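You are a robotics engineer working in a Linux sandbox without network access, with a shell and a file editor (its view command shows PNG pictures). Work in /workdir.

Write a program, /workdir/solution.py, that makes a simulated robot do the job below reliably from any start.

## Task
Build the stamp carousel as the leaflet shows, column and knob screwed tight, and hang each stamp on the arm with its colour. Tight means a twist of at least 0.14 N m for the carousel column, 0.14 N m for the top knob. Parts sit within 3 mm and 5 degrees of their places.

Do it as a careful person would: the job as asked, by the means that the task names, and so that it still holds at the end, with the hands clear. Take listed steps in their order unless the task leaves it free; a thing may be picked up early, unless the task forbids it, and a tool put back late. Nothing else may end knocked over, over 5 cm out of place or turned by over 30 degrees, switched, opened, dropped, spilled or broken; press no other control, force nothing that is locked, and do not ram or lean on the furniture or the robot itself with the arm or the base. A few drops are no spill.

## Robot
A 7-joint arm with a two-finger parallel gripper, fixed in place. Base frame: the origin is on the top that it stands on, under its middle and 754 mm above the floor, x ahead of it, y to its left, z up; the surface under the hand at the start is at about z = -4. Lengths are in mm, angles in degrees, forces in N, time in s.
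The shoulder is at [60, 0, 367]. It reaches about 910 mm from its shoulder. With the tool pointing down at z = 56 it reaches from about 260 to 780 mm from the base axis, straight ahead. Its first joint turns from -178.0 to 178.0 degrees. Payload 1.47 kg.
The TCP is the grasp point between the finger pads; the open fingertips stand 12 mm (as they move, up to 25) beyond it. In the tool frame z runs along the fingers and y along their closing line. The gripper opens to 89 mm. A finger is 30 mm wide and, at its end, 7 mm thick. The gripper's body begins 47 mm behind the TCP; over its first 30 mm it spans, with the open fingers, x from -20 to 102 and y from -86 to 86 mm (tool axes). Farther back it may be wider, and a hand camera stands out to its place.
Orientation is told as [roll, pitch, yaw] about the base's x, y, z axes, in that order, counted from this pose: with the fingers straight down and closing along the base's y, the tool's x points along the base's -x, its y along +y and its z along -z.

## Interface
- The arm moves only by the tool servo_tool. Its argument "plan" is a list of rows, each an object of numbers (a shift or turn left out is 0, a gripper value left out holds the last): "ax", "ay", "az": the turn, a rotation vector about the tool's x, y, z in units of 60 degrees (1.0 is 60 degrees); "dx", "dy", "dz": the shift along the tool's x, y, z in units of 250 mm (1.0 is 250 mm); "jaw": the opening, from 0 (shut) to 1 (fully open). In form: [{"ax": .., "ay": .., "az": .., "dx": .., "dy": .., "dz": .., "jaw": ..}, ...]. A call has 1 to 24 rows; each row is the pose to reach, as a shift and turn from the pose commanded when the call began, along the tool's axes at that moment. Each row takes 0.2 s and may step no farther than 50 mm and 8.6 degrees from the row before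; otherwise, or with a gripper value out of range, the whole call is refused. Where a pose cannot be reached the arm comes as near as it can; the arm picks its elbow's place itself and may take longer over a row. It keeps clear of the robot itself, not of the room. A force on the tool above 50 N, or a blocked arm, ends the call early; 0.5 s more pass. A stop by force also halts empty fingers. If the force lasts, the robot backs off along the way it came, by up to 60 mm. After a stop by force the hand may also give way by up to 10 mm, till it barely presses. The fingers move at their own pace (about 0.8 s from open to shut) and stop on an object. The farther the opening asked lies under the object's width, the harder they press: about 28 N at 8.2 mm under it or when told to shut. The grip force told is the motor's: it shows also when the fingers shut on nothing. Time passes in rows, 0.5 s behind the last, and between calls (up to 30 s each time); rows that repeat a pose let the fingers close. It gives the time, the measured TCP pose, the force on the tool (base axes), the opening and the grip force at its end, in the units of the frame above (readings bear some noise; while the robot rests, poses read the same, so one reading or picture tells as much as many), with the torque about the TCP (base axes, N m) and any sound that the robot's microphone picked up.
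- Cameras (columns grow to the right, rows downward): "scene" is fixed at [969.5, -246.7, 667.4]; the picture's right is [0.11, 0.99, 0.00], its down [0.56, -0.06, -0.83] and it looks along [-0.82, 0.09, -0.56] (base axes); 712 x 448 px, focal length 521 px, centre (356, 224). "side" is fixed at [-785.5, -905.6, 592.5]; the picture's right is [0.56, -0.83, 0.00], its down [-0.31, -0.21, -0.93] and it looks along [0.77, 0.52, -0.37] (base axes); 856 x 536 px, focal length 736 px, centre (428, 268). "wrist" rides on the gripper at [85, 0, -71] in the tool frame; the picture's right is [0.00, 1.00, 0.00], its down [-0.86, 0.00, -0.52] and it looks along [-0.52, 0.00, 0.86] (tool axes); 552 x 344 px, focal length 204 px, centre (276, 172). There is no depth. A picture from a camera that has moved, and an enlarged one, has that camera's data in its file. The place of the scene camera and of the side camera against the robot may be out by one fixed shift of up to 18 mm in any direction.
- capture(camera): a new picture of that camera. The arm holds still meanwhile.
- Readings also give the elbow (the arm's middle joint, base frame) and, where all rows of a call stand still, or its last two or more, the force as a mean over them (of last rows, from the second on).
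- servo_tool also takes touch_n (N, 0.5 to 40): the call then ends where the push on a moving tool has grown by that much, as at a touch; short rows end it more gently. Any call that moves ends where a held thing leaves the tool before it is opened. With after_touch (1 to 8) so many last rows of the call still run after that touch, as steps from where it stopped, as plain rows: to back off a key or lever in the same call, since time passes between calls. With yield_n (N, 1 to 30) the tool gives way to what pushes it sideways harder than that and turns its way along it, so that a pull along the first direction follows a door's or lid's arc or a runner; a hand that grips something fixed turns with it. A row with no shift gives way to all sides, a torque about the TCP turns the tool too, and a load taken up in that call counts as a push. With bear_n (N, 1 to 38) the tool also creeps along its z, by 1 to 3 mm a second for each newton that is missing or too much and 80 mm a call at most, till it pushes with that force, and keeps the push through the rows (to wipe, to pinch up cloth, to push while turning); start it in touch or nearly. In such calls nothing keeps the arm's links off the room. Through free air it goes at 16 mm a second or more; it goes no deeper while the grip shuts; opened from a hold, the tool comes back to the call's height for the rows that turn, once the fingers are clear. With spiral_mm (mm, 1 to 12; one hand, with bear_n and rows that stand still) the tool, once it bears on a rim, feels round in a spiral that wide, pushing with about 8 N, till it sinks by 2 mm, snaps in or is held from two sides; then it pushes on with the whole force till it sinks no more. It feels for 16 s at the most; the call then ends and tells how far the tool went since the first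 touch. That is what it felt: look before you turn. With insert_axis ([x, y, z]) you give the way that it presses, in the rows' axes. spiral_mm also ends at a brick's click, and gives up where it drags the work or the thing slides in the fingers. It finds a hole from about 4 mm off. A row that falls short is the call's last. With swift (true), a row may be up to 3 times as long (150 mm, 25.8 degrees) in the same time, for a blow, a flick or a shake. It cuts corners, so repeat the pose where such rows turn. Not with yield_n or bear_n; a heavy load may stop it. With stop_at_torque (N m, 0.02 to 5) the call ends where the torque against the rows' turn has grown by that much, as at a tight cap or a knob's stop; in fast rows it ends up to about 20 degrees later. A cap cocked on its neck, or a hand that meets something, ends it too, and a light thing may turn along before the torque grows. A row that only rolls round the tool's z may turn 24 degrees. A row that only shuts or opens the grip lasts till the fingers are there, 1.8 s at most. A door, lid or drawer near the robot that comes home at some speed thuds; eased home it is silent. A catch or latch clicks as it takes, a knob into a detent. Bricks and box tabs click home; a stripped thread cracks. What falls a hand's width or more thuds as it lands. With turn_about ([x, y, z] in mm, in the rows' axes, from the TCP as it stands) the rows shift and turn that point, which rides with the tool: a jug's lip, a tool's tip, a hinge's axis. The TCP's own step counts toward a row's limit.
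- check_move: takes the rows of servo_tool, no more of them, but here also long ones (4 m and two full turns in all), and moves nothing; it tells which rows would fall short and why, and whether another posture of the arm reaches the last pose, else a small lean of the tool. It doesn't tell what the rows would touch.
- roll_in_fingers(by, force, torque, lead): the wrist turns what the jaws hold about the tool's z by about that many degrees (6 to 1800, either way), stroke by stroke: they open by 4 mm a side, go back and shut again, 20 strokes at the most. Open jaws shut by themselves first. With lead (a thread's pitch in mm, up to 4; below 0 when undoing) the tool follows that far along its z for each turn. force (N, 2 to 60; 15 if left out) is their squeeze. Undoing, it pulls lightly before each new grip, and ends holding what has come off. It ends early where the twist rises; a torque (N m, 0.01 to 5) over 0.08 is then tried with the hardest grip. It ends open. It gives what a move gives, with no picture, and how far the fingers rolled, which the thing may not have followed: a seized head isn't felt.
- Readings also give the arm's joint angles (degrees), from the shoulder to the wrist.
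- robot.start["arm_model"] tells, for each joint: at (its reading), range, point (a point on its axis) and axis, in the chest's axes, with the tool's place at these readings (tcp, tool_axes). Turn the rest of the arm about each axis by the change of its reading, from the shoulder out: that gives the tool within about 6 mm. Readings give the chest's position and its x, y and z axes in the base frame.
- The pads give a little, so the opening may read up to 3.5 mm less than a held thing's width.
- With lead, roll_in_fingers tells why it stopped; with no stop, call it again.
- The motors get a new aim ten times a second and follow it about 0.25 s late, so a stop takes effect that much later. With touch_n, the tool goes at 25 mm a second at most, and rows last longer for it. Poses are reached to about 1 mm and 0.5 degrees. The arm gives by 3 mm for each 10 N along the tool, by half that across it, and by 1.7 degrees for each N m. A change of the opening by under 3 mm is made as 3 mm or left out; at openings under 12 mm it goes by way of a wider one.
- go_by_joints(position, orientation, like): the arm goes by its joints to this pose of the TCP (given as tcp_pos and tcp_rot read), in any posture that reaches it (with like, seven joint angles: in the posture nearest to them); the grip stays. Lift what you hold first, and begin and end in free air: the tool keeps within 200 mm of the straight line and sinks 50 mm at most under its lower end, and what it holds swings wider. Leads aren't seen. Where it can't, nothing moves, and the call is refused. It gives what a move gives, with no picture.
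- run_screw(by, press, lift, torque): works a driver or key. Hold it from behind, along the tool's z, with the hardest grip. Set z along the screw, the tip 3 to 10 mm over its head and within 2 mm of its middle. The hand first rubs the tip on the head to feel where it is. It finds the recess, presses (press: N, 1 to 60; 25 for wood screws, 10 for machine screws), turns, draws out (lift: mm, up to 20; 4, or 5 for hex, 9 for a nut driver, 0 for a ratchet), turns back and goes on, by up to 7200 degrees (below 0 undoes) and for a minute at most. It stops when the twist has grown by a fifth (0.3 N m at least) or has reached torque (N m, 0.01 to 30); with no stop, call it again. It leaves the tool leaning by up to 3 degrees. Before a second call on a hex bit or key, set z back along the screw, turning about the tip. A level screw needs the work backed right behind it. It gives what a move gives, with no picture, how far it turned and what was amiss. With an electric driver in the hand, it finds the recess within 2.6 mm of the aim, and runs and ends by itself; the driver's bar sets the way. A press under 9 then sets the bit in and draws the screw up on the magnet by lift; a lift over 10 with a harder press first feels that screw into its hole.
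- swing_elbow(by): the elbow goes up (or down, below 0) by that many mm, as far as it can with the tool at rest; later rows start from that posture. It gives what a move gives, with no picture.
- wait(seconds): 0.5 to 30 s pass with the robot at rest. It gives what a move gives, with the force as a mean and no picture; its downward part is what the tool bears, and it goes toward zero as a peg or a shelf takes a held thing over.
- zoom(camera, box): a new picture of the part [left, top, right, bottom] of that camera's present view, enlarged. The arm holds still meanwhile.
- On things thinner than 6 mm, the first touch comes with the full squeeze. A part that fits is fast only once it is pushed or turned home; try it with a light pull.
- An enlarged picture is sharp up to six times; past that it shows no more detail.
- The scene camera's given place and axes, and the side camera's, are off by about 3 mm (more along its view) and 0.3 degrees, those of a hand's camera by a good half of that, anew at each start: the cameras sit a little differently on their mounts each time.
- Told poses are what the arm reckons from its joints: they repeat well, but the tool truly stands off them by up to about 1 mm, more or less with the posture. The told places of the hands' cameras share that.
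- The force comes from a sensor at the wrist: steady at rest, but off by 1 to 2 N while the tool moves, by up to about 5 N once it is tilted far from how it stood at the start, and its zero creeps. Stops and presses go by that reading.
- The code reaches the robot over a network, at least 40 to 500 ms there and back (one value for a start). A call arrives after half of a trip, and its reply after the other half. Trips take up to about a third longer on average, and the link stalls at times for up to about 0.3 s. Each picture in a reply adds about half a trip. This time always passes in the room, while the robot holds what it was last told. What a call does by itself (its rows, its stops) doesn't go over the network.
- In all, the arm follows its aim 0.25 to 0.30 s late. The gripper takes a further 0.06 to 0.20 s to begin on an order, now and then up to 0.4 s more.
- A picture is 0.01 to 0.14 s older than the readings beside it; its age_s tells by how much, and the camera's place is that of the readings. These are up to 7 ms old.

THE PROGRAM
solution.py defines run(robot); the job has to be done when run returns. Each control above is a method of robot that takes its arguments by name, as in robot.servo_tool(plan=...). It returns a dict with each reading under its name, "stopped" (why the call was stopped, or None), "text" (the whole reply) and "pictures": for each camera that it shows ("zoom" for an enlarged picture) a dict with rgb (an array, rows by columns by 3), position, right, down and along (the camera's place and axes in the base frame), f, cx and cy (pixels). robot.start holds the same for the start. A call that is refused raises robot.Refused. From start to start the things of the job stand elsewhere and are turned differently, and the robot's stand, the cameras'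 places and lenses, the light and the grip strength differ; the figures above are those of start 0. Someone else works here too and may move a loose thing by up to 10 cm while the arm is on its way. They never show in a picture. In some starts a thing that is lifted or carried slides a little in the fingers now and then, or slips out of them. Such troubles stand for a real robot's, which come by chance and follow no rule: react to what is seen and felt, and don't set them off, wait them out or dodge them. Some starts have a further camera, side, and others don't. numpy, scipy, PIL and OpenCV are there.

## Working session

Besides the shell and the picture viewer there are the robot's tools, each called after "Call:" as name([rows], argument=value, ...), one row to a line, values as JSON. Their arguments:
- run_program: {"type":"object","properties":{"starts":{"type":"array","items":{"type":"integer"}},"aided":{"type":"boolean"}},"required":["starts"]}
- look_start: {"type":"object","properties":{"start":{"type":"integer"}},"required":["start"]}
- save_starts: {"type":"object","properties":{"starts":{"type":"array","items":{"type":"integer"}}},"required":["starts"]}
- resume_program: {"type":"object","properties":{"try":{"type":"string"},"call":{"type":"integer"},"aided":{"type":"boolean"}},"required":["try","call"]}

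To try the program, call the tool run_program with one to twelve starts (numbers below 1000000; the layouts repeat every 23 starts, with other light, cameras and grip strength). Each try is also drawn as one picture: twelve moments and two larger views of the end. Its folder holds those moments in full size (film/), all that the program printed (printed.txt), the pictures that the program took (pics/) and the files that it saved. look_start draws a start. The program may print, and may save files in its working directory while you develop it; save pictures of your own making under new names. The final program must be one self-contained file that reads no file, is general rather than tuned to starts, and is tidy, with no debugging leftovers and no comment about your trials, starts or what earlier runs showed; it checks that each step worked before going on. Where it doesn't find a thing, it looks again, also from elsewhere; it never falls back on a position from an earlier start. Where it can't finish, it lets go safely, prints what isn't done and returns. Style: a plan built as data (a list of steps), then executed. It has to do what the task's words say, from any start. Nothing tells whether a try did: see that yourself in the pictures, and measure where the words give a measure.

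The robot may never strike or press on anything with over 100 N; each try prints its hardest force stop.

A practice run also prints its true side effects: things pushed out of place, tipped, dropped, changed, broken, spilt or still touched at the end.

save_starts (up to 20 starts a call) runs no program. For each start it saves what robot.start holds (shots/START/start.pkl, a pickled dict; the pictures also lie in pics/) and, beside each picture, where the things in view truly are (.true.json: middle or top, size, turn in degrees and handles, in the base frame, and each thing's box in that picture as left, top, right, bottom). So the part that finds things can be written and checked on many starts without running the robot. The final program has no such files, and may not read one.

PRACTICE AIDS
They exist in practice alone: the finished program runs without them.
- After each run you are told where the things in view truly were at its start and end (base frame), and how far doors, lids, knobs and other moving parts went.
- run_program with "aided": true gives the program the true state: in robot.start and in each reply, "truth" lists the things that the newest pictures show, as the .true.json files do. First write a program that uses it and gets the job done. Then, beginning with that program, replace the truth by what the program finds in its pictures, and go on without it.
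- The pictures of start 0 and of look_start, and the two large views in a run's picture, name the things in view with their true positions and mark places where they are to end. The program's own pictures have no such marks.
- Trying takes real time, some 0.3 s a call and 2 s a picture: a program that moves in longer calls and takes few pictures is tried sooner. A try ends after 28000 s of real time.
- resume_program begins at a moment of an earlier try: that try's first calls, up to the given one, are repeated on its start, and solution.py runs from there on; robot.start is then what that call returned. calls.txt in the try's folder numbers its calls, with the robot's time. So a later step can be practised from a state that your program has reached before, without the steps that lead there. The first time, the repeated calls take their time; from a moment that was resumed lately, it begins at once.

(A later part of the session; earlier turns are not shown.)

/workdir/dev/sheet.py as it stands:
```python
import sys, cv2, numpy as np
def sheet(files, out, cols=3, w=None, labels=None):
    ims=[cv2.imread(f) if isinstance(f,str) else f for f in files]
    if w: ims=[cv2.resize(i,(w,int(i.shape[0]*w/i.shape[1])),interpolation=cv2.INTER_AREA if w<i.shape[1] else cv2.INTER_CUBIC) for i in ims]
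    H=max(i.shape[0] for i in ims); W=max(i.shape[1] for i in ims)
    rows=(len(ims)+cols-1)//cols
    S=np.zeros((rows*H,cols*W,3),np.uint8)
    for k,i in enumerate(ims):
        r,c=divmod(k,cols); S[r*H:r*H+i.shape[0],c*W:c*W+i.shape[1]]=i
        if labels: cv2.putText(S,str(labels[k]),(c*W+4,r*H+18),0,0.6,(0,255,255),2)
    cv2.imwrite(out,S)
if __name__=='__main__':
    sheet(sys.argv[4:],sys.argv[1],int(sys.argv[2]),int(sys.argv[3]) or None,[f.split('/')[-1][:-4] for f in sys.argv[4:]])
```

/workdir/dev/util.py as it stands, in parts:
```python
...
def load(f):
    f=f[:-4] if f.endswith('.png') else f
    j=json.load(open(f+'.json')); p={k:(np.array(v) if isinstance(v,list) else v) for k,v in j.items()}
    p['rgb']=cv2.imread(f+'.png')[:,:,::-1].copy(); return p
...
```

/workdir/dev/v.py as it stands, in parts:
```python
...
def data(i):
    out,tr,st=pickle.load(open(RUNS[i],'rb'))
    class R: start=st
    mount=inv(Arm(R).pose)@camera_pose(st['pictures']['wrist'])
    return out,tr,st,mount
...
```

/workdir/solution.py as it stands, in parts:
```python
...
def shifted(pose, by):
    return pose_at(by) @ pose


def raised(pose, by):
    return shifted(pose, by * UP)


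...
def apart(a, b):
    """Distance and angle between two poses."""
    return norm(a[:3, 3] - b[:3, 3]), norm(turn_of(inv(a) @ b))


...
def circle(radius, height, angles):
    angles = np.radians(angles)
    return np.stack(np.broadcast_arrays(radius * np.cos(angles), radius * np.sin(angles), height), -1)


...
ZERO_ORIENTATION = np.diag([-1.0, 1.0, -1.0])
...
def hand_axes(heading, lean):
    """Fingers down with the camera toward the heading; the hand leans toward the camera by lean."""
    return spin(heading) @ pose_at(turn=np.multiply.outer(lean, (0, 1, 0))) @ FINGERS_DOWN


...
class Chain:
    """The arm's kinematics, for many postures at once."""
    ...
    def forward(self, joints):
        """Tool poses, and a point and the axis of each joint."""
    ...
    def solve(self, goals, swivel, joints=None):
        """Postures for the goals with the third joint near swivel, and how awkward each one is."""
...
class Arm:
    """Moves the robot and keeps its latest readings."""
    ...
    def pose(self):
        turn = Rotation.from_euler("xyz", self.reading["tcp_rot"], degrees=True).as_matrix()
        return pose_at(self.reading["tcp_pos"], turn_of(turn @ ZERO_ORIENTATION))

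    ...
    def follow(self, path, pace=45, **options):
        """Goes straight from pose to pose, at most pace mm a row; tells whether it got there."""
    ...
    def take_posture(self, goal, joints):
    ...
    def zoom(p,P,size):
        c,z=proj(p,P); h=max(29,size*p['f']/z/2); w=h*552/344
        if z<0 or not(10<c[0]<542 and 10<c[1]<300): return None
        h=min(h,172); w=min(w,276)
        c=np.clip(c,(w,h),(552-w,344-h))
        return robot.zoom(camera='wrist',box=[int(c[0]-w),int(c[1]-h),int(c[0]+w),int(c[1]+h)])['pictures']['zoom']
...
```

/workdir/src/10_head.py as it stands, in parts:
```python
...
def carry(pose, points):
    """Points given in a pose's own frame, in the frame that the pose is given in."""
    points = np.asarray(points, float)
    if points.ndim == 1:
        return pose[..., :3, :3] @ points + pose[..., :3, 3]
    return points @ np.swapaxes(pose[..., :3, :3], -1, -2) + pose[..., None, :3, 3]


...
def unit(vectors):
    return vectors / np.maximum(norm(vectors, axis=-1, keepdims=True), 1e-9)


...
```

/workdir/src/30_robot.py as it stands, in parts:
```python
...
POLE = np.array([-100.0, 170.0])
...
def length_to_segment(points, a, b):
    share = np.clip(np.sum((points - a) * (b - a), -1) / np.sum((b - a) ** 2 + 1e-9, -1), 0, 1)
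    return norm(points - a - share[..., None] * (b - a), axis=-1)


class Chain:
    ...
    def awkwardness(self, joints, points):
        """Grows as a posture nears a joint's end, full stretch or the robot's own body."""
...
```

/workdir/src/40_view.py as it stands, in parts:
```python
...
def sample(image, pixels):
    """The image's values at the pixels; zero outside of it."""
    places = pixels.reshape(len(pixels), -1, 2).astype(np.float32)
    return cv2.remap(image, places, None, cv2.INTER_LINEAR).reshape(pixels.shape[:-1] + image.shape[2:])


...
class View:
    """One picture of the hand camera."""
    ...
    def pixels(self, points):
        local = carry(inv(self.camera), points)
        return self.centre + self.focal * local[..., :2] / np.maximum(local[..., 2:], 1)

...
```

View /workdir/dev/a.png

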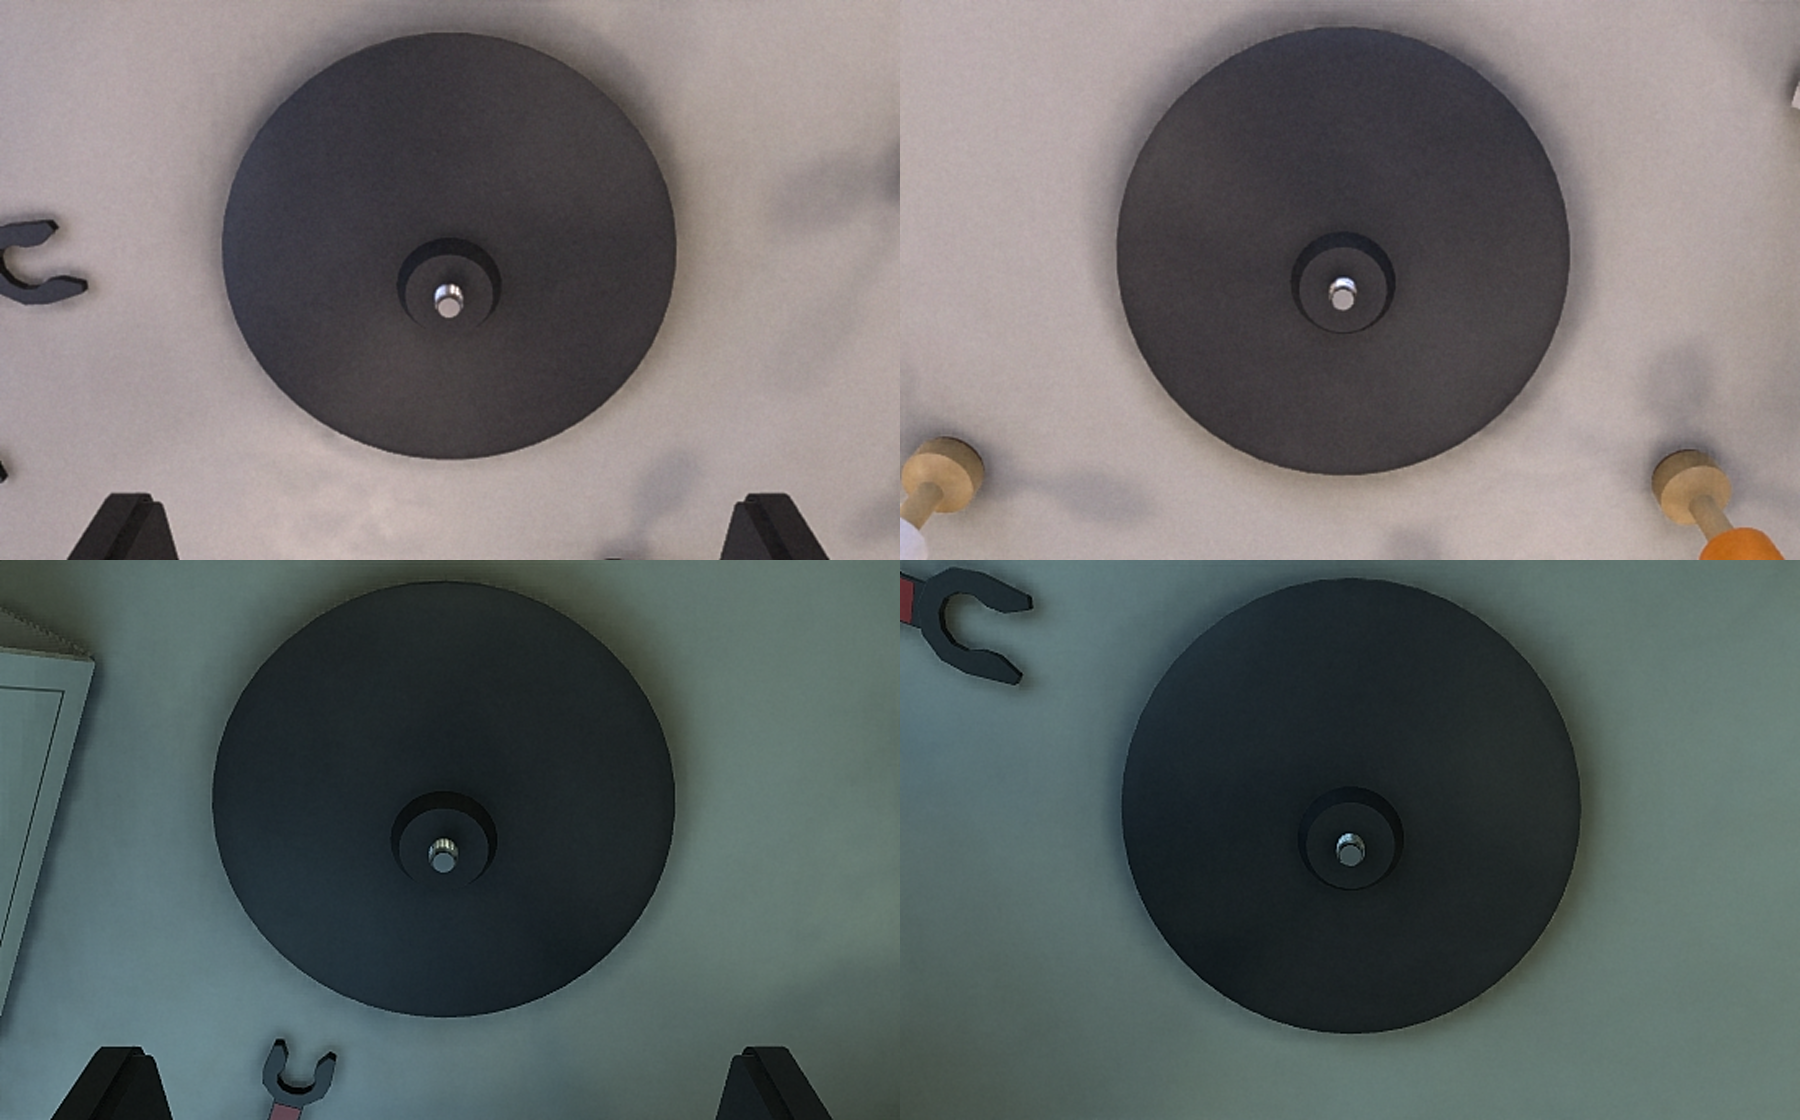

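```bash
cd /workdir && cat > dev/exp6.py <<'EOF'
def run(robot):
    import pickle
    arm=Arm(robot); ch=Chain(robot.start); L=open('log.txt','w'); pics=[]; res=[]
    def fingers():
        for box in ([100,165,260,295],[292,165,452,295],[120,150,432,344]):
            pics.append((arm.gap,robot.zoom(camera='wrist',box=box)['pictures']['zoom']))
    fingers()
    arm.follow([raised(arm.pose,420-arm.pose[2,3])])
    T=shifted(hand_axes(-60,-20),ch.shoulder*(1,1,0)+circle(420,440,-60)); arm.take_posture(T,ch.solve(T[None],0)[0][0])
    fingers()
    rng=np.random.default_rng(int(robot.start['pictures']['wrist']['rgb'].sum()))
    for k in range(70):
        az,r,z,sw=rng.uniform(-110,15),rng.uniform(170,300),rng.uniform(260,480),rng.uniform(-70,70)
        T0=shifted(hand_axes(az,0),ch.shoulder*(1,1,0)+circle(380,420,az)); q0,c=ch.solve(T0[None],sw)
        T=shifted(hand_axes(az,rng.uniform(-25,10)),ch.shoulder*(1,1,0)+circle(r,z,az)); q,c=ch.solve(T[None],sw)
        if apart(ch.forward(q)[0][0],T)[0]>1: continue
        for TT,qq in ((T0,q0),(T,q)):
            before=arm.joints; t0=arm.reading['time']
            try:
                arm.reading=robot.go_by_joints(position=TT[:3,3].tolist(),orientation=Rotation.from_matrix(TT[:3,:3]@ZERO_ORIENTATION).as_euler('xyz',degrees=True).tolist(),like=qq[0].tolist())
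                res.append((TT,qq[0],before,arm.joints,arm.reading['time']-t0,arm.reading['text']))
            except robot.Refused as e:
                res.append((TT,qq[0],before,None,0,str(e)))
    pickle.dump((pics,res),open('views.pkl','wb'))
EOF
cat src/*.py dev/exp6.py > solution.py
```

```text
(no output)
```

Call:
run_program(starts=[2,3,5,8,12])

```text
start 2: the program ran to its end; ended at 235 s after 148 calls; force stops 0; side effects: none; picture: runs/012_start2/film.png
truly, at the start (base frame, mm): carousel foot middle [269.0, -98.0, 12.0], turned -85.0 degrees; spacer tube middle [168.0, 275.0, 46.0], turned -83.0 degrees; round stamp middle [210.0, -593.0, 31.0], turned 99.0 degrees; round stamp middle [169.0, -210.0, 31.0], turned -121.0 degrees; round stamp middle [82.0, -272.0, 31.0], turned -162.0 degrees; round stamp middle [267.0, -599.0, 31.0], turned -163.0 degrees; large wheel middle [216.0, 121.0, 9.0], turned -73.0 degrees; round stamp middle [237.0, -340.0, 31.0], turned -100.0 degrees; round stamp middle [386.0, -164.0, 31.0], turned -99.0 degrees; round stamp middle [309.0, -417.0, 31.0], turned 173.0 degrees; round stamp middle [319.0, -477.0, 31.0], turned 119.0 degrees; small wheel middle [351.0, -279.0, 9.0], turned -179.0 degrees; carousel column middle [108.0, 267.0, 110.0], turned -83.0 degrees; top knob middle [57.0, 285.0, 8.0], turned -37.0 degrees; neighbouring cable flap middle [583.0, -308.0, 37.0], turned to 90.8 degrees (shut 0.0, open 105.0); leaflet middle [479.0, 163.0, 130.0], turned -85.0 degrees
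truly, at the end (base frame, mm): carousel foot middle [269.0, -98.0, 12.0], turned -85.0 degrees; spacer tube middle [168.0, 275.0, 46.0], turned -83.0 degrees; round stamp middle [210.0, -593.0, 31.0], turned 99.0 degrees; round stamp middle [169.0, -210.0, 31.0], turned -121.0 degrees; round stamp middle [82.0, -272.0, 31.0], turned -162.0 degrees; round stamp middle [267.0, -599.0, 31.0], turned -163.0 degrees; large wheel middle [216.0, 121.0, 9.0], turned -73.0 degrees; round stamp middle [237.0, -340.0, 31.0], turned -100.0 degrees; round stamp middle [386.0, -164.0, 31.0], turned -99.0 degrees; round stamp middle [309.0, -417.0, 31.0], turned 173.0 degrees; round stamp middle [319.0, -477.0, 31.0], turned 119.0 degrees; small wheel middle [351.0, -279.0, 9.0], turned -179.0 degrees; carousel column middle [108.0, 267.0, 110.0], turned -83.0 degrees; top knob middle [57.0, 285.0, 8.0], turned -37.0 degrees; leaflet middle [479.0, 163.0, 130.0], turned -85.0 degrees
truly, parts that move: neighbouring cable flap turns from 0 (shut) to 105 (open) degrees: 90.8 at the start, 90.8 to 90.8 on the way, 90.8 at the end

start 3: the program ran to its end; ended at 313 s after 148 calls; force stops 0; side effects: none; picture: runs/012_start3/film.png
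truly, at the start (base frame, mm): carousel foot middle [229.0, -193.0, 14.0], turned -103.0 degrees; spacer tube middle [275.0, 196.0, 48.0], turned -98.0 degrees; round stamp middle [-27.0, -395.0, 33.0], turned -71.0 degrees; round stamp middle [358.0, -218.0, 33.0], turned -91.0 degrees; round stamp middle [48.0, -518.0, 33.0], turned 24.0 degrees; round stamp middle [196.0, -451.0, 33.0], turned -21.0 degrees; large wheel middle [252.0, 33.0, 11.0], turned -60.0 degrees; round stamp middle [232.0, -520.0, 33.0], turned 160.0 degrees; round stamp middle [211.0, -337.0, 33.0], turned 173.0 degrees; round stamp middle [173.0, -557.0, 33.0], turned 102.0 degrees; round stamp middle [72.0, -382.0, 33.0], turned -126.0 degrees; small wheel middle [330.0, -374.0, 11.0], turned -72.0 degrees; carousel column middle [215.0, 204.0, 112.0], turned -98.0 degrees; top knob middle [303.0, 258.0, 10.0], turned 59.0 degrees; neighbouring cable flap middle [525.0, -448.0, 39.0], turned to 97.2 degrees (shut 0.0, open 105.0)
truly, at the end (base frame, mm): carousel foot middle [229.0, -193.0, 14.0], turned -103.0 degrees; spacer tube middle [275.0, 196.0, 48.0], turned -98.0 degrees; round stamp middle [-27.0, -395.0, 33.0], turned -71.0 degrees; round stamp middle [358.0, -218.0, 33.0], turned -91.0 degrees; round stamp middle [48.0, -518.0, 33.0], turned 24.0 degrees; round stamp middle [196.0, -451.0, 33.0], turned -21.0 degrees; large wheel middle [252.0, 33.0, 11.0], turned -60.0 degrees; round stamp middle [232.0, -520.0, 33.0], turned 160.0 degrees; round stamp middle [211.0, -337.0, 33.0], turned 173.0 degrees; round stamp middle [173.0, -557.0, 33.0], turned 102.0 degrees; round stamp middle [72.0, -382.0, 33.0], turned -126.0 degrees; small wheel middle [330.0, -374.0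, 11.0], turned -72.0 degrees; carousel column middle [215.0, 204.0, 112.0], turned -98.0 degrees; top knob middle [303.0, 258.0, 10.0], turned 59.0 degrees; leaflet middle [513.0, 50.0, 132.0], turned -100.0 degrees
truly, parts that move: neighbouring cable flap turns from 0 (shut) to 105 (open) degrees: 97.2 at the start, 97.2 to 97.2 on the way, 97.2 at the end

start 5: the program ran to its end; ended at 247 s after 148 calls; force stops 0; side effects: none; picture: runs/012_start5/film.png
truly, at the start (base frame, mm): carousel foot middle [440.0, -70.0, 8.0], turned -149.0 degrees; spacer tube middle [725.0, 211.0, 42.0], turned -134.0 degrees; round stamp middle [219.0, -112.0, 28.0], turned -82.0 degrees; round stamp middle [-1.0, -198.0, 28.0], turned 108.0 degrees; round stamp middle [93.0, -194.0, 28.0], turned -155.0 degrees; round stamp middle [150.0, -159.0, 28.0], turned 65.0 degrees; large wheel middle [597.0, 52.0, 5.0], turned -134.0 degrees; round stamp middle [446.0, -213.0, 28.0], turned -165.0 degrees; round stamp middle [341.0, -183.0, 28.0], turned -1.0 degrees; round stamp middle [206.0, -225.0, 28.0], turned 81.0 degrees; round stamp middle [304.0, 7.0, 28.0], turned 61.0 degrees; small wheel middle [117.0, -302.0, 5.0], turned -143.0 degrees; carousel column middle [681.0, 253.0, 106.0], turned -134.0 degrees; top knob middle [813.0, 108.0, 5.0], turned 100.0 degrees; neighbouring cable flap middle [390.0, -449.0, 33.0], turned to 100.0 degrees (shut 0.0, open 105.0)
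truly, at the end (base frame, mm): carousel foot middle [440.0, -70.0, 8.0], turned -149.0 degrees; spacer tube middle [725.0, 211.0, 42.0], turned -134.0 degrees; round stamp middle [219.0, -112.0, 28.0], turned -82.0 degrees; round stamp middle [-1.0, -198.0, 28.0], turned 108.0 degrees; round stamp middle [93.0, -194.0, 28.0], turned -155.0 degrees; round stamp middle [150.0, -159.0, 28.0], turned 65.0 degrees; large wheel middle [597.0, 52.0, 5.0], turned -134.0 degrees; round stamp middle [446.0, -213.0, 28.0], turned -165.0 degrees; round stamp middle [341.0, -183.0, 28.0], turned -1.0 degrees; round stamp middle [206.0, -225.0, 28.0], turned 81.0 degrees; round stamp middle [304.0, 7.0, 28.0], turned 61.0 degrees; small wheel middle [117.0, -302.0, 5.0], turned -143.0 degrees; carousel column middle [681.0, 253.0, 106.0], turned -134.0 degrees; top knob middle [813.0, 108.0, 5.0], turned 100.0 degrees
truly, parts that move: neighbouring cable flap turns from 0 (shut) to 105 (open) degrees: 100 at the start, 100 to 100 on the way, 100 at the end

start 8: the program ran to its end; ended at 246 s after 148 calls; force stops 0; side effects: none; picture: runs/012_start8/film.png
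truly, at the start (base frame, mm): carousel foot middle [330.0, 111.0, 10.0], turned -53.0 degrees; spacer tube middle [67.0, 337.0, 44.0], turned -63.0 degrees; round stamp middle [400.0, -149.0, 30.0], turned 122.0 degrees; round stamp middle [300.0, -54.0, 30.0], turned 5.0 degrees; round stamp middle [431.0, -205.0, 30.0], turned -52.0 degrees; round stamp middle [307.0, -137.0, 30.0], turned -117.0 degrees; large wheel middle [207.0, 249.0, 7.0], turned -42.0 degrees; round stamp middle [532.0, -231.0, 30.0], turned -32.0 degrees; round stamp middle [430.0, -300.0, 30.0], turned -167.0 degrees; round stamp middle [540.0, -357.0, 30.0], turned -31.0 degrees; round stamp middle [493.0, -257.0, 30.0], turned -70.0 degrees; small wheel middle [500.0, -88.0, 7.0], turned -65.0 degrees; carousel column middle [13.0, 310.0, 109.0], turned -63.0 degrees; top knob middle [130.0, 474.0, 7.0], turned -73.0 degrees; neighbouring cable flap middle [703.0, 67.0, 36.0], turned to 95.6 degrees (shut 0.0, open 105.0)
truly, at the end (base frame, mm): carousel foot middle [330.0, 111.0, 10.0], turned -53.0 degrees; spacer tube middle [67.0, 337.0, 44.0], turned -63.0 degrees; round stamp middle [400.0, -149.0, 30.0], turned 122.0 degrees; round stamp middle [300.0, -54.0, 30.0], turned 5.0 degrees; round stamp middle [431.0, -205.0, 30.0], turned -52.0 degrees; round stamp middle [307.0, -137.0, 30.0], turned -117.0 degrees; large wheel middle [207.0, 249.0, 7.0], turned -42.0 degrees; round stamp middle [532.0, -231.0, 30.0], turned -32.0 degrees; round stamp middle [430.0, -300.0, 30.0], turned -167.0 degrees; round stamp middle [540.0, -357.0, 30.0], turned -31.0 degrees; round stamp middle [493.0, -257.0, 30.0], turned -70.0 degrees; small wheel middle [500.0, -88.0, 7.0], turned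 -65.0 degrees; carousel column middle [13.0, 310.0, 109.0], turned -63.0 degrees; top knob middle [130.0, 474.0, 7.0], turned -73.0 degrees
truly, parts that move: neighbouring cable flap turns from 0 (shut) to 105 (open) degrees: 95.6 at the start, 95.6 to 95.6 on the way, 95.6 at the end

start 12: the program ran to its end; ended at 271 s after 148 calls; force stops 0; side effects: none; picture: runs/012_start12/film.png
truly, at the start (base frame, mm): carousel foot middle [224.0, -160.0, 9.0], turned -101.0 degrees; spacer tube middle [247.0, 198.0, 43.0], turned -101.0 degrees; round stamp middle [-36.0, -391.0, 29.0], turned -76.0 degrees; round stamp middle [276.0, -479.0, 29.0], turned 45.0 degrees; round stamp middle [119.0, -525.0, 29.0], turned 166.0 degrees; round stamp middle [27.0, -383.0, 29.0], turned 157.0 degrees; large wheel middle [240.0, 36.0, 6.0], turned -77.0 degrees; round stamp middle [253.0, -553.0, 29.0], turned 28.0 degrees; round stamp middle [-142.0, -411.0, 29.0], turned 157.0 degrees; round stamp middle [140.0, -477.0, 29.0], turned -149.0 degrees; round stamp middle [15.0, -223.0, 29.0], turned 95.0 degrees; small wheel middle [231.0, -340.0, 6.0], turned -103.0 degrees; carousel column middle [188.0, 209.0, 108.0], turned -101.0 degrees; top knob middle [258.0, 253.0, 6.0], turned -3.0 degrees; neighbouring cable flap middle [466.0, -452.0, 34.0], turned to 103.2 degrees (shut 0.0, open 105.0); leaflet middle [502.0, 64.0, 128.0], turned -105.0 degrees
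truly, at the end (base frame, mm): carousel foot middle [224.0, -160.0, 9.0], turned -101.0 degrees; spacer tube middle [247.0, 198.0, 43.0], turned -101.0 degrees; round stamp middle [-36.0, -391.0, 29.0], turned -76.0 degrees; round stamp middle [276.0, -479.0, 29.0], turned 45.0 degrees; round stamp middle [119.0, -525.0, 29.0], turned 166.0 degrees; round stamp middle [27.0, -383.0, 29.0], turned 157.0 degrees; large wheel middle [240.0, 36.0, 6.0], turned -77.0 degrees; round stamp middle [253.0, -553.0, 29.0], turned 28.0 degrees; round stamp middle [-142.0, -411.0, 29.0], turned 157.0 degrees; round stamp middle [140.0, -477.0, 29.0], turned -149.0 degrees; round stamp middle [15.0, -223.0, 29.0], turned 95.0 degrees; small wheel middle [231.0, -340.0, 6.0], turned -103.0 degrees; carousel column middle [188.0, 209.0, 108.0], turned -101.0 degrees; top knob middle [258.0, 253.0, 6.0], turned -3.0 degrees
truly, parts that move: neighbouring cable flap turns from 0 (shut) to 105 (open) degrees: 103.2 at the start, 103.2 to 103.2 on the way, 103.2 at the end
```

```bash
cd /workdir/dev && cat > t2.py <<'EOF'
from v import *
import collections,re
ch=Chain(data(2)[2]); R=[]; ims=[]
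for f in sorted(glob.glob('../runs/012*/views.pkl')):
    pics,res=pickle.load(open(f,'rb')); R+=res; ims+=[pics[3][1]['rgb'][:,:,::-1],pics[2][1]['rgb'][:,:,::-1]]
print(collections.Counter(re.sub(r'[\d.]+','N',r[5])[:200] for r in R if r[3] is None))
print(collections.Counter(re.sub(r'-?[\d.]+','N',r[5]).split('time')[0][:200] for r in R if r[3] is not None))
im=np.full((900,900,3),255,np.uint8)
P=lambda p:(int(700+p[0]*2),int(700-p[1]*2))
cv2.circle(im,P(POLE),60,(0,0,0),1); cv2.circle(im,P((60,0)),6,(0,0,0),-1)
D=[]
for T,q,b,a,t,txt in R:
    e=ch.forward(q[None])[1][0,3]
    if a is None: cv2.circle(im,P(e),4,(0,0,255),-1)
    else:
        e2=ch.forward(a[None])[1][0,3]; cv2.circle(im,P(e2),3,(0,160,0),-1); cv2.line(im,P(e),P(e2),(0,160,0),1); D.append((abs(a-b).max(),t,abs(a-q).max()))
D=np.array(D); print(np.percentile(D,[5,50,95,100],axis=0))
cv2.imwrite('b.png',im); sheet(ims[:6],'a.png',2,800)
EOF
python3 t2.py
```

```text
Counter({'it found no way there; nothing moved': 151})
Counter({'': 549})
[[ 21.36   1.3    0.28]
 [ 48.8    2.2    1.89]
 [123.28   3.76   5.94]
 [200.4    5.2  139.  ]]
```

View /workdir/dev/b.png

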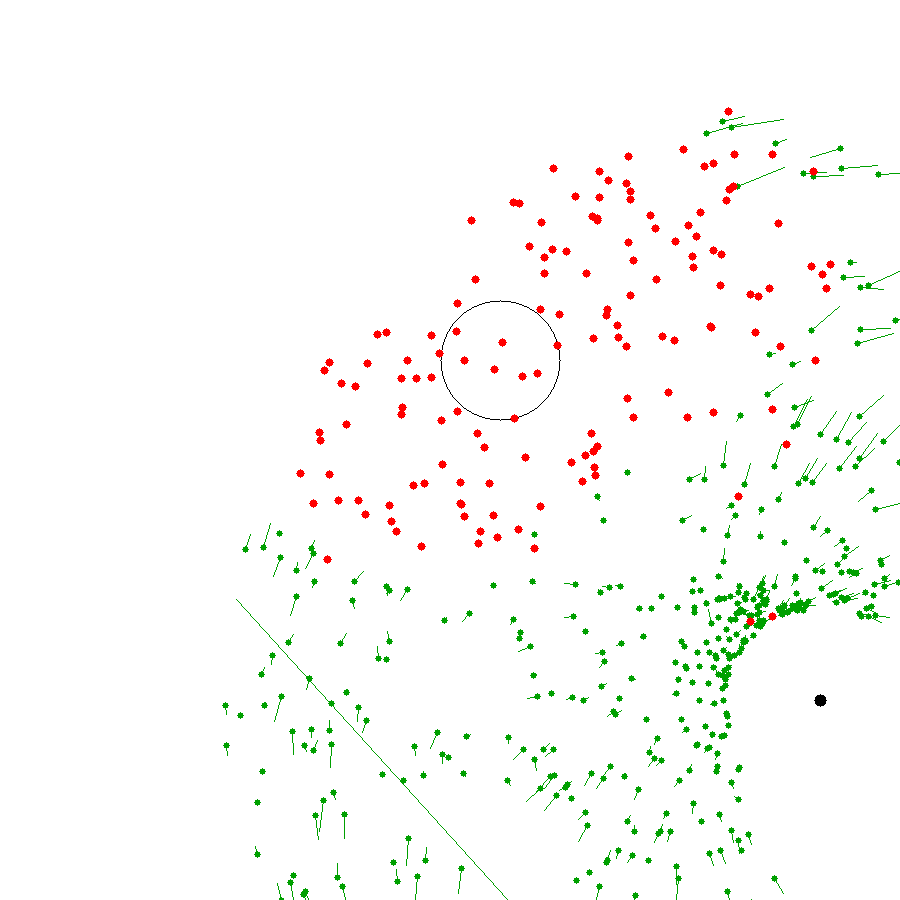

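View /workdir/dev/a.png

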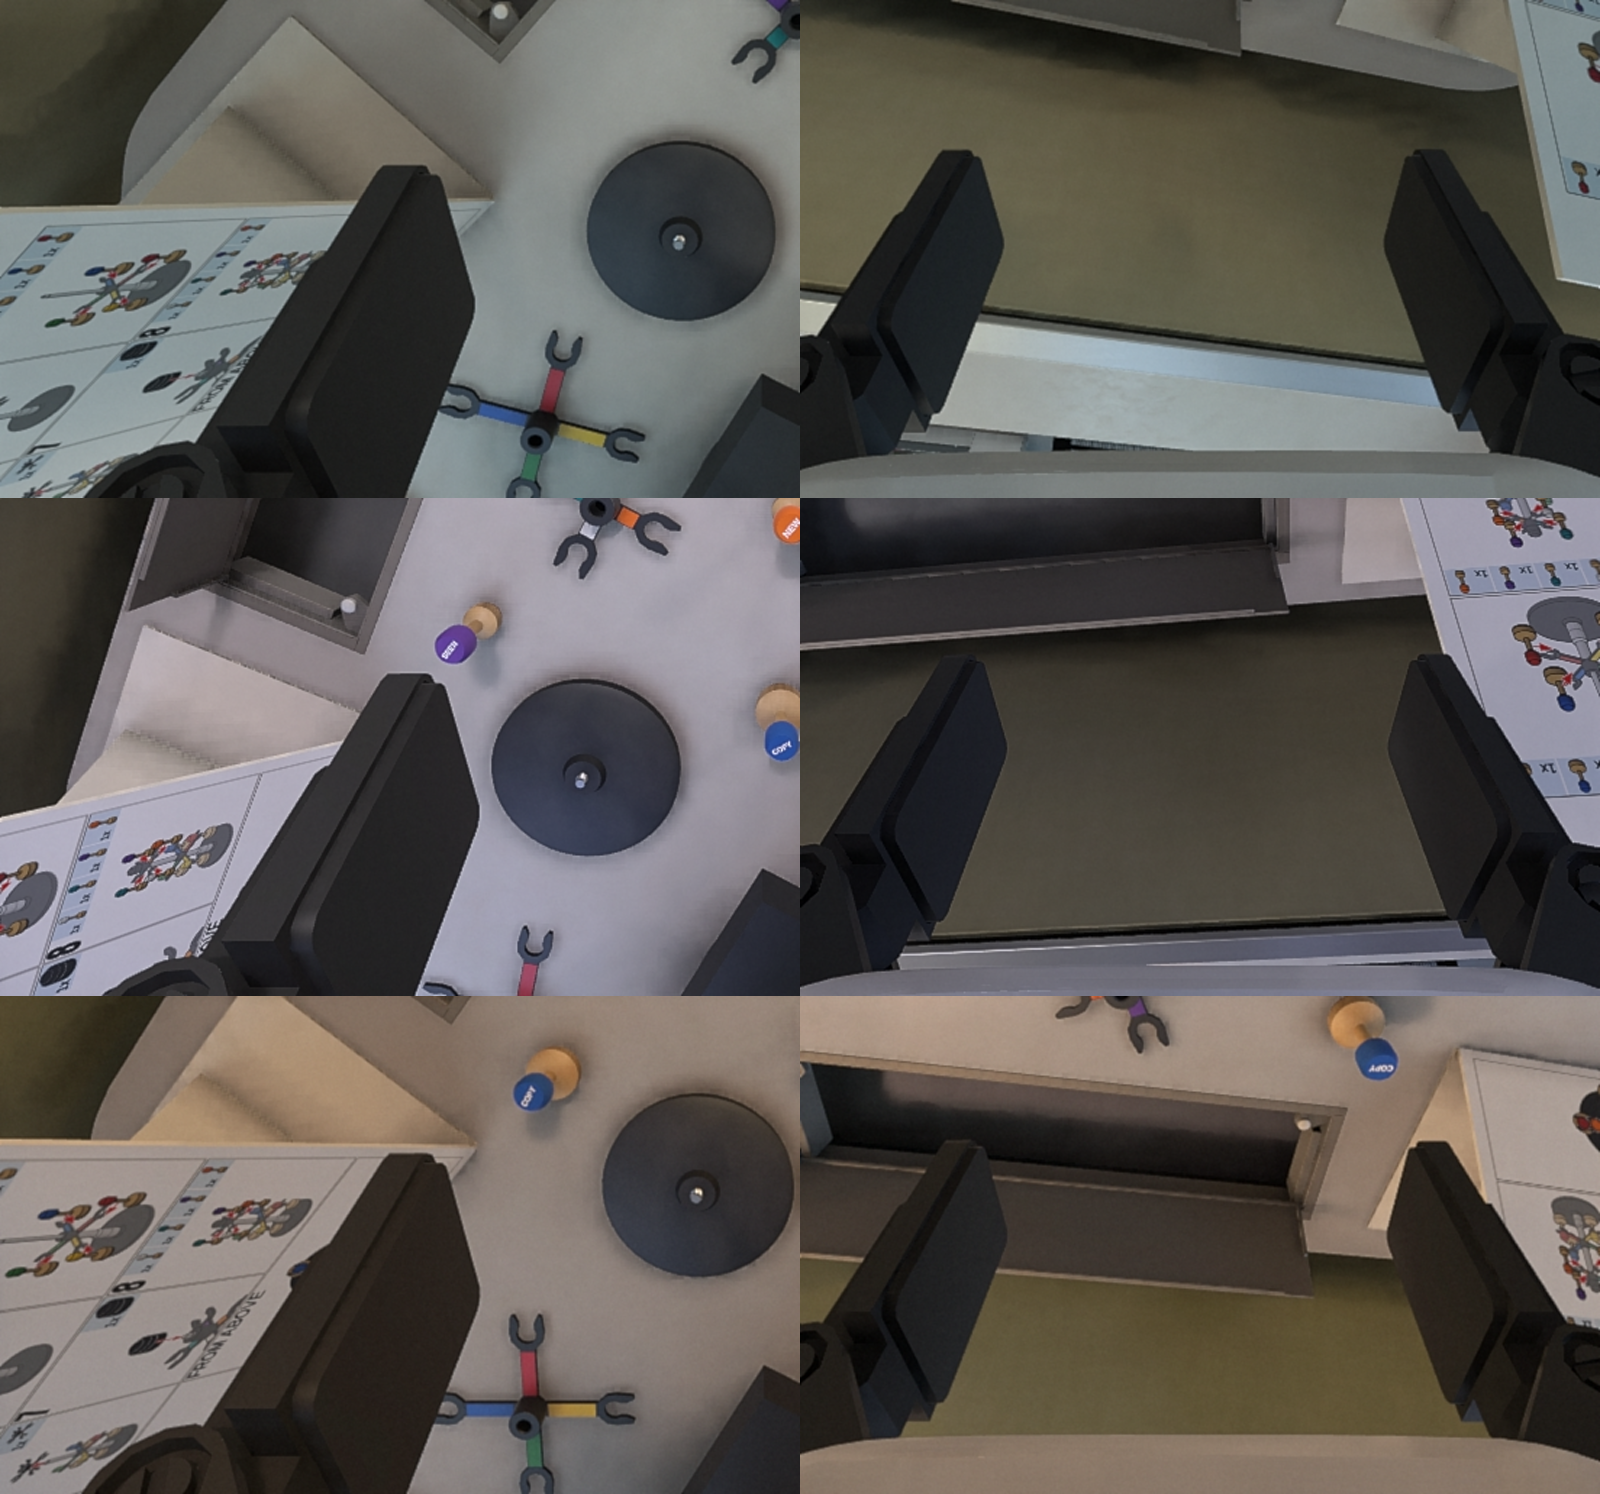

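```bash
cd /workdir/dev && cat > t3.py <<'EOF'
from v import *
ch=Chain(data(2)[2]); R=[]
for f in sorted(glob.glob('../runs/012*/views.pkl')): R+=pickle.load(open(f,'rb'))[1]
Q=np.array([r[1] for r in R]); ok=np.array([r[3] is not None and abs(r[3]-r[1]).max()<20 for r in R])
_,pts,ax=ch.forward(Q); best=[]
for a in range(-120,121,10):
  for b in (-40,-20,0,20,40,60,100):
    e=pts[:,3]+a*ax[:,3]+b*unit(pts[:,4]-pts[:,3])
    d=length_to_segment(POLE,ch.shoulder[:2],e[:,:2])
    for Rr in range(60,170,5): best.append((((d<Rr)==ok).sum(),a,b,Rr))
best.sort(); print(best[:8]); print([b for b in best if b[2]==0][:3])
_,a,b,Rr=[b for b in best if b[2]==0][0]; e=pts[:,3]+a*ax[:,3]; d=length_to_segment(POLE,ch.shoulder[:2],e[:,:2])
for k in np.where((d<Rr)==ok)[0]: print(ok[k],d[k].round(),Q[k].round(),R[k][2].round(),ch.awkwardness(Q[k:k+1],pts[k:k+1]))
# finger geometry
CAL=pickle.load(open('cal.pkl','rb')); ims=[]
DZ={2:1.1,3:-.9,5:2.1,8:4.9,12:.4}
for i in (3,5,8):
    pics=pickle.load(open(f'../runs/012_start{i}/views.pkl','rb'))[0]; mount=data(i)[3]
    for k,s in ((3,-1),(4,1)):
        v=View(pics[k][1],CAL[i],mount,88.8); print(pics[k][0],end=' ')
        xs=np.arange(-25,25,.1); zs=np.arange(20,-45,-.1)
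        P=np.dstack(np.broadcast_arrays(xs[None],s*44.4,zs[:,None]-DZ[i]))
        im=(255*(sample(v.image,v.pixels(carry(v.tool,P)))/255)**.6).astype(np.uint8)[:,:,::-1].copy()
        for g in range(-20,25,5): cv2.line(im,((g+25)*10,0),((g+25)*10,650),(0,160,160),1); cv2.putText(im,str(g),((g+25)*10,10),0,.4,(0,0,255))
        for g in range(-40,20,5): cv2.line(im,(0,(20-g)*10),(500,(20-g)*10),(0,160,160),1); cv2.putText(im,str(g),(0,(20-g)*10),0,.4,(0,0,255))
        ims.append(im)
sheet(ims[::2]+ims[1::2],'a.png',3)
EOF
python3 t3.py | sed 's/np.int64//g'
```

```text
[((19), -30, 20, 130), ((19), -30, 40, 140), ((20), -30, 40, 145), ((21), -30, 20, 135), ((21), -20, 20, 130), ((22), -30, 40, 135), ((22), -30, 60, 155), ((22), -20, 20, 125)]
[((27), -30, 0, 125), ((27), -20, 0, 120), ((28), -20, 0, 115)]
False 139.0 [-85. -53.  25. 143.  17.  94. -24.] [-78. -22.  26. 121.  10.  79.  -9.] [0.82]
True 114.0 [-41. -34. -49. 120. -25.  85.  23.] [-38. -20.  14. 121.   5.  78.  -5.] [2.75]
False 140.0 [-90. -57.   6. 139.   6.  90.  -8.] [-89. -20.  10. 121.   3.  78.  -3.] [0.24]
True 123.0 [-64. -31.  -0. 148.  -0.  68.   0.] [-66. -19.   2. 121.   0.  78.  -0.] [0.06]
True 117.0 [-45. -30. -46. 120. -21.  83.  20.] [-91. -57.  13. 140.  10.  99. -17.] [1.82]
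True 120.0 [-73. -44.  36. 152.  24.  71. -23.] [-85. -28.  42. 120.  19.  82. -17.] [1.14]
True 90.0 [-48. -40.   5. 128.   3.  95.  -4.] [-45. -19.   5. 121.   2.  78.  -1.] [inf]
False 233.0 [-125.  -26.   39.  120.   17.   81.  -16.] [ 24. -58. -16. 154. -18.  68.  16.] [1.01]
False 129.0 [-22. -56.  -6. 137.  -5. 100.   8.] [-25. -20.  -8. 121.  -3.  78.   2.] [3.94]
True 120.0 [-77. -90.  31. 170.  44.  84. -40.] [-94. -32.  48. 120.  23.  84. -22.] [1.48]
False 158.0 [  -7. -106.   16.  186.   22.   78.  -15.] [-26. -22.  26. 121.  10.  79.  -9.] [inf]
True 106.0 [-36. -43. -20. 131. -13.  93.  17.] [-40. -21. -23. 121.  -8.  79.   8.] [inf]
False 136.0 [-87. -55.  16. 141.  16.  84. -18.] [-88. -22.  24. 121.   9.  79.  -8.] [0.62]
False 138.0 [-92. -72. -14. 172. -16.  71.  14.] [-81. -21. -22. 121.  -8.  79.   7.] [0.63]
True 112.0 [-60. -32. -10. 145.  -5.  70.   5.] [-57. -20. -12. 121.  -4.  78.   4.] [0.96]
True 99.0 [-46. -38. -15. 161. -12.  51.   9.] [-39. -20. -17. 121.  -6.  79.   6.] [inf]
False 133.0 [-84. -56.  19. 149.  15.  87. -19.] [-84. -22.  24. 121.   9.  79.  -8.] [0.67]
False 169.0 [-62. -20. -13. 121.  -4.  78.   4.] [-141.  -92.   33.  174.   46.   80.  -38.] [0.31]
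True 118.0 [-73. -29. -18. 137.  -8.  80.   8.] [-74. -20. -17. 121.  -6.  79.   6.] [0.46]
True 97.0 [-42. -40.  -0. 144.  -0.  80.  -0.] [-43. -19.   1. 121.   0.  78.  -0.] [inf]
False 128.0 [-91. -45.  -6. 149.  -4.  74.   4.] [-88. -20.  -9. 121.  -3.  78.   3.] [0.19]
True 110.0 [-57. -35.  13. 136.   7.  85.  -8.] [-54. -20.  11. 121.   4.  78.  -4.] [1.9]
True 117.0 [-48. -29. -44. 120. -20.  82.  19.] [-69. -21.  23. 121.   8.  79.  -8.] [1.62]
True 118.0 [-77. -87.  30. 177.  37.  77. -30.] [-96. -27.  40. 120.  17.  81. -16.] [3.02]
False 137.0 [-23. -67. -35. 136. -32. 106.  46.] [-26. -35. -50. 120. -26.  85.  25.] [2.37]
True 122.0 [-75. -41.  27. 150.  18.  72. -17.] [-80. -23.  30. 121.  11.  80. -11.] [0.84]
False 175.0 [-66. -19.  -5. 121.  -2.  78.   2.] [-92. -54.  13. 132.   9. 107. -18.] [0.13]
88.7 88.7 88.8 88.8 88.7 88.7 
```

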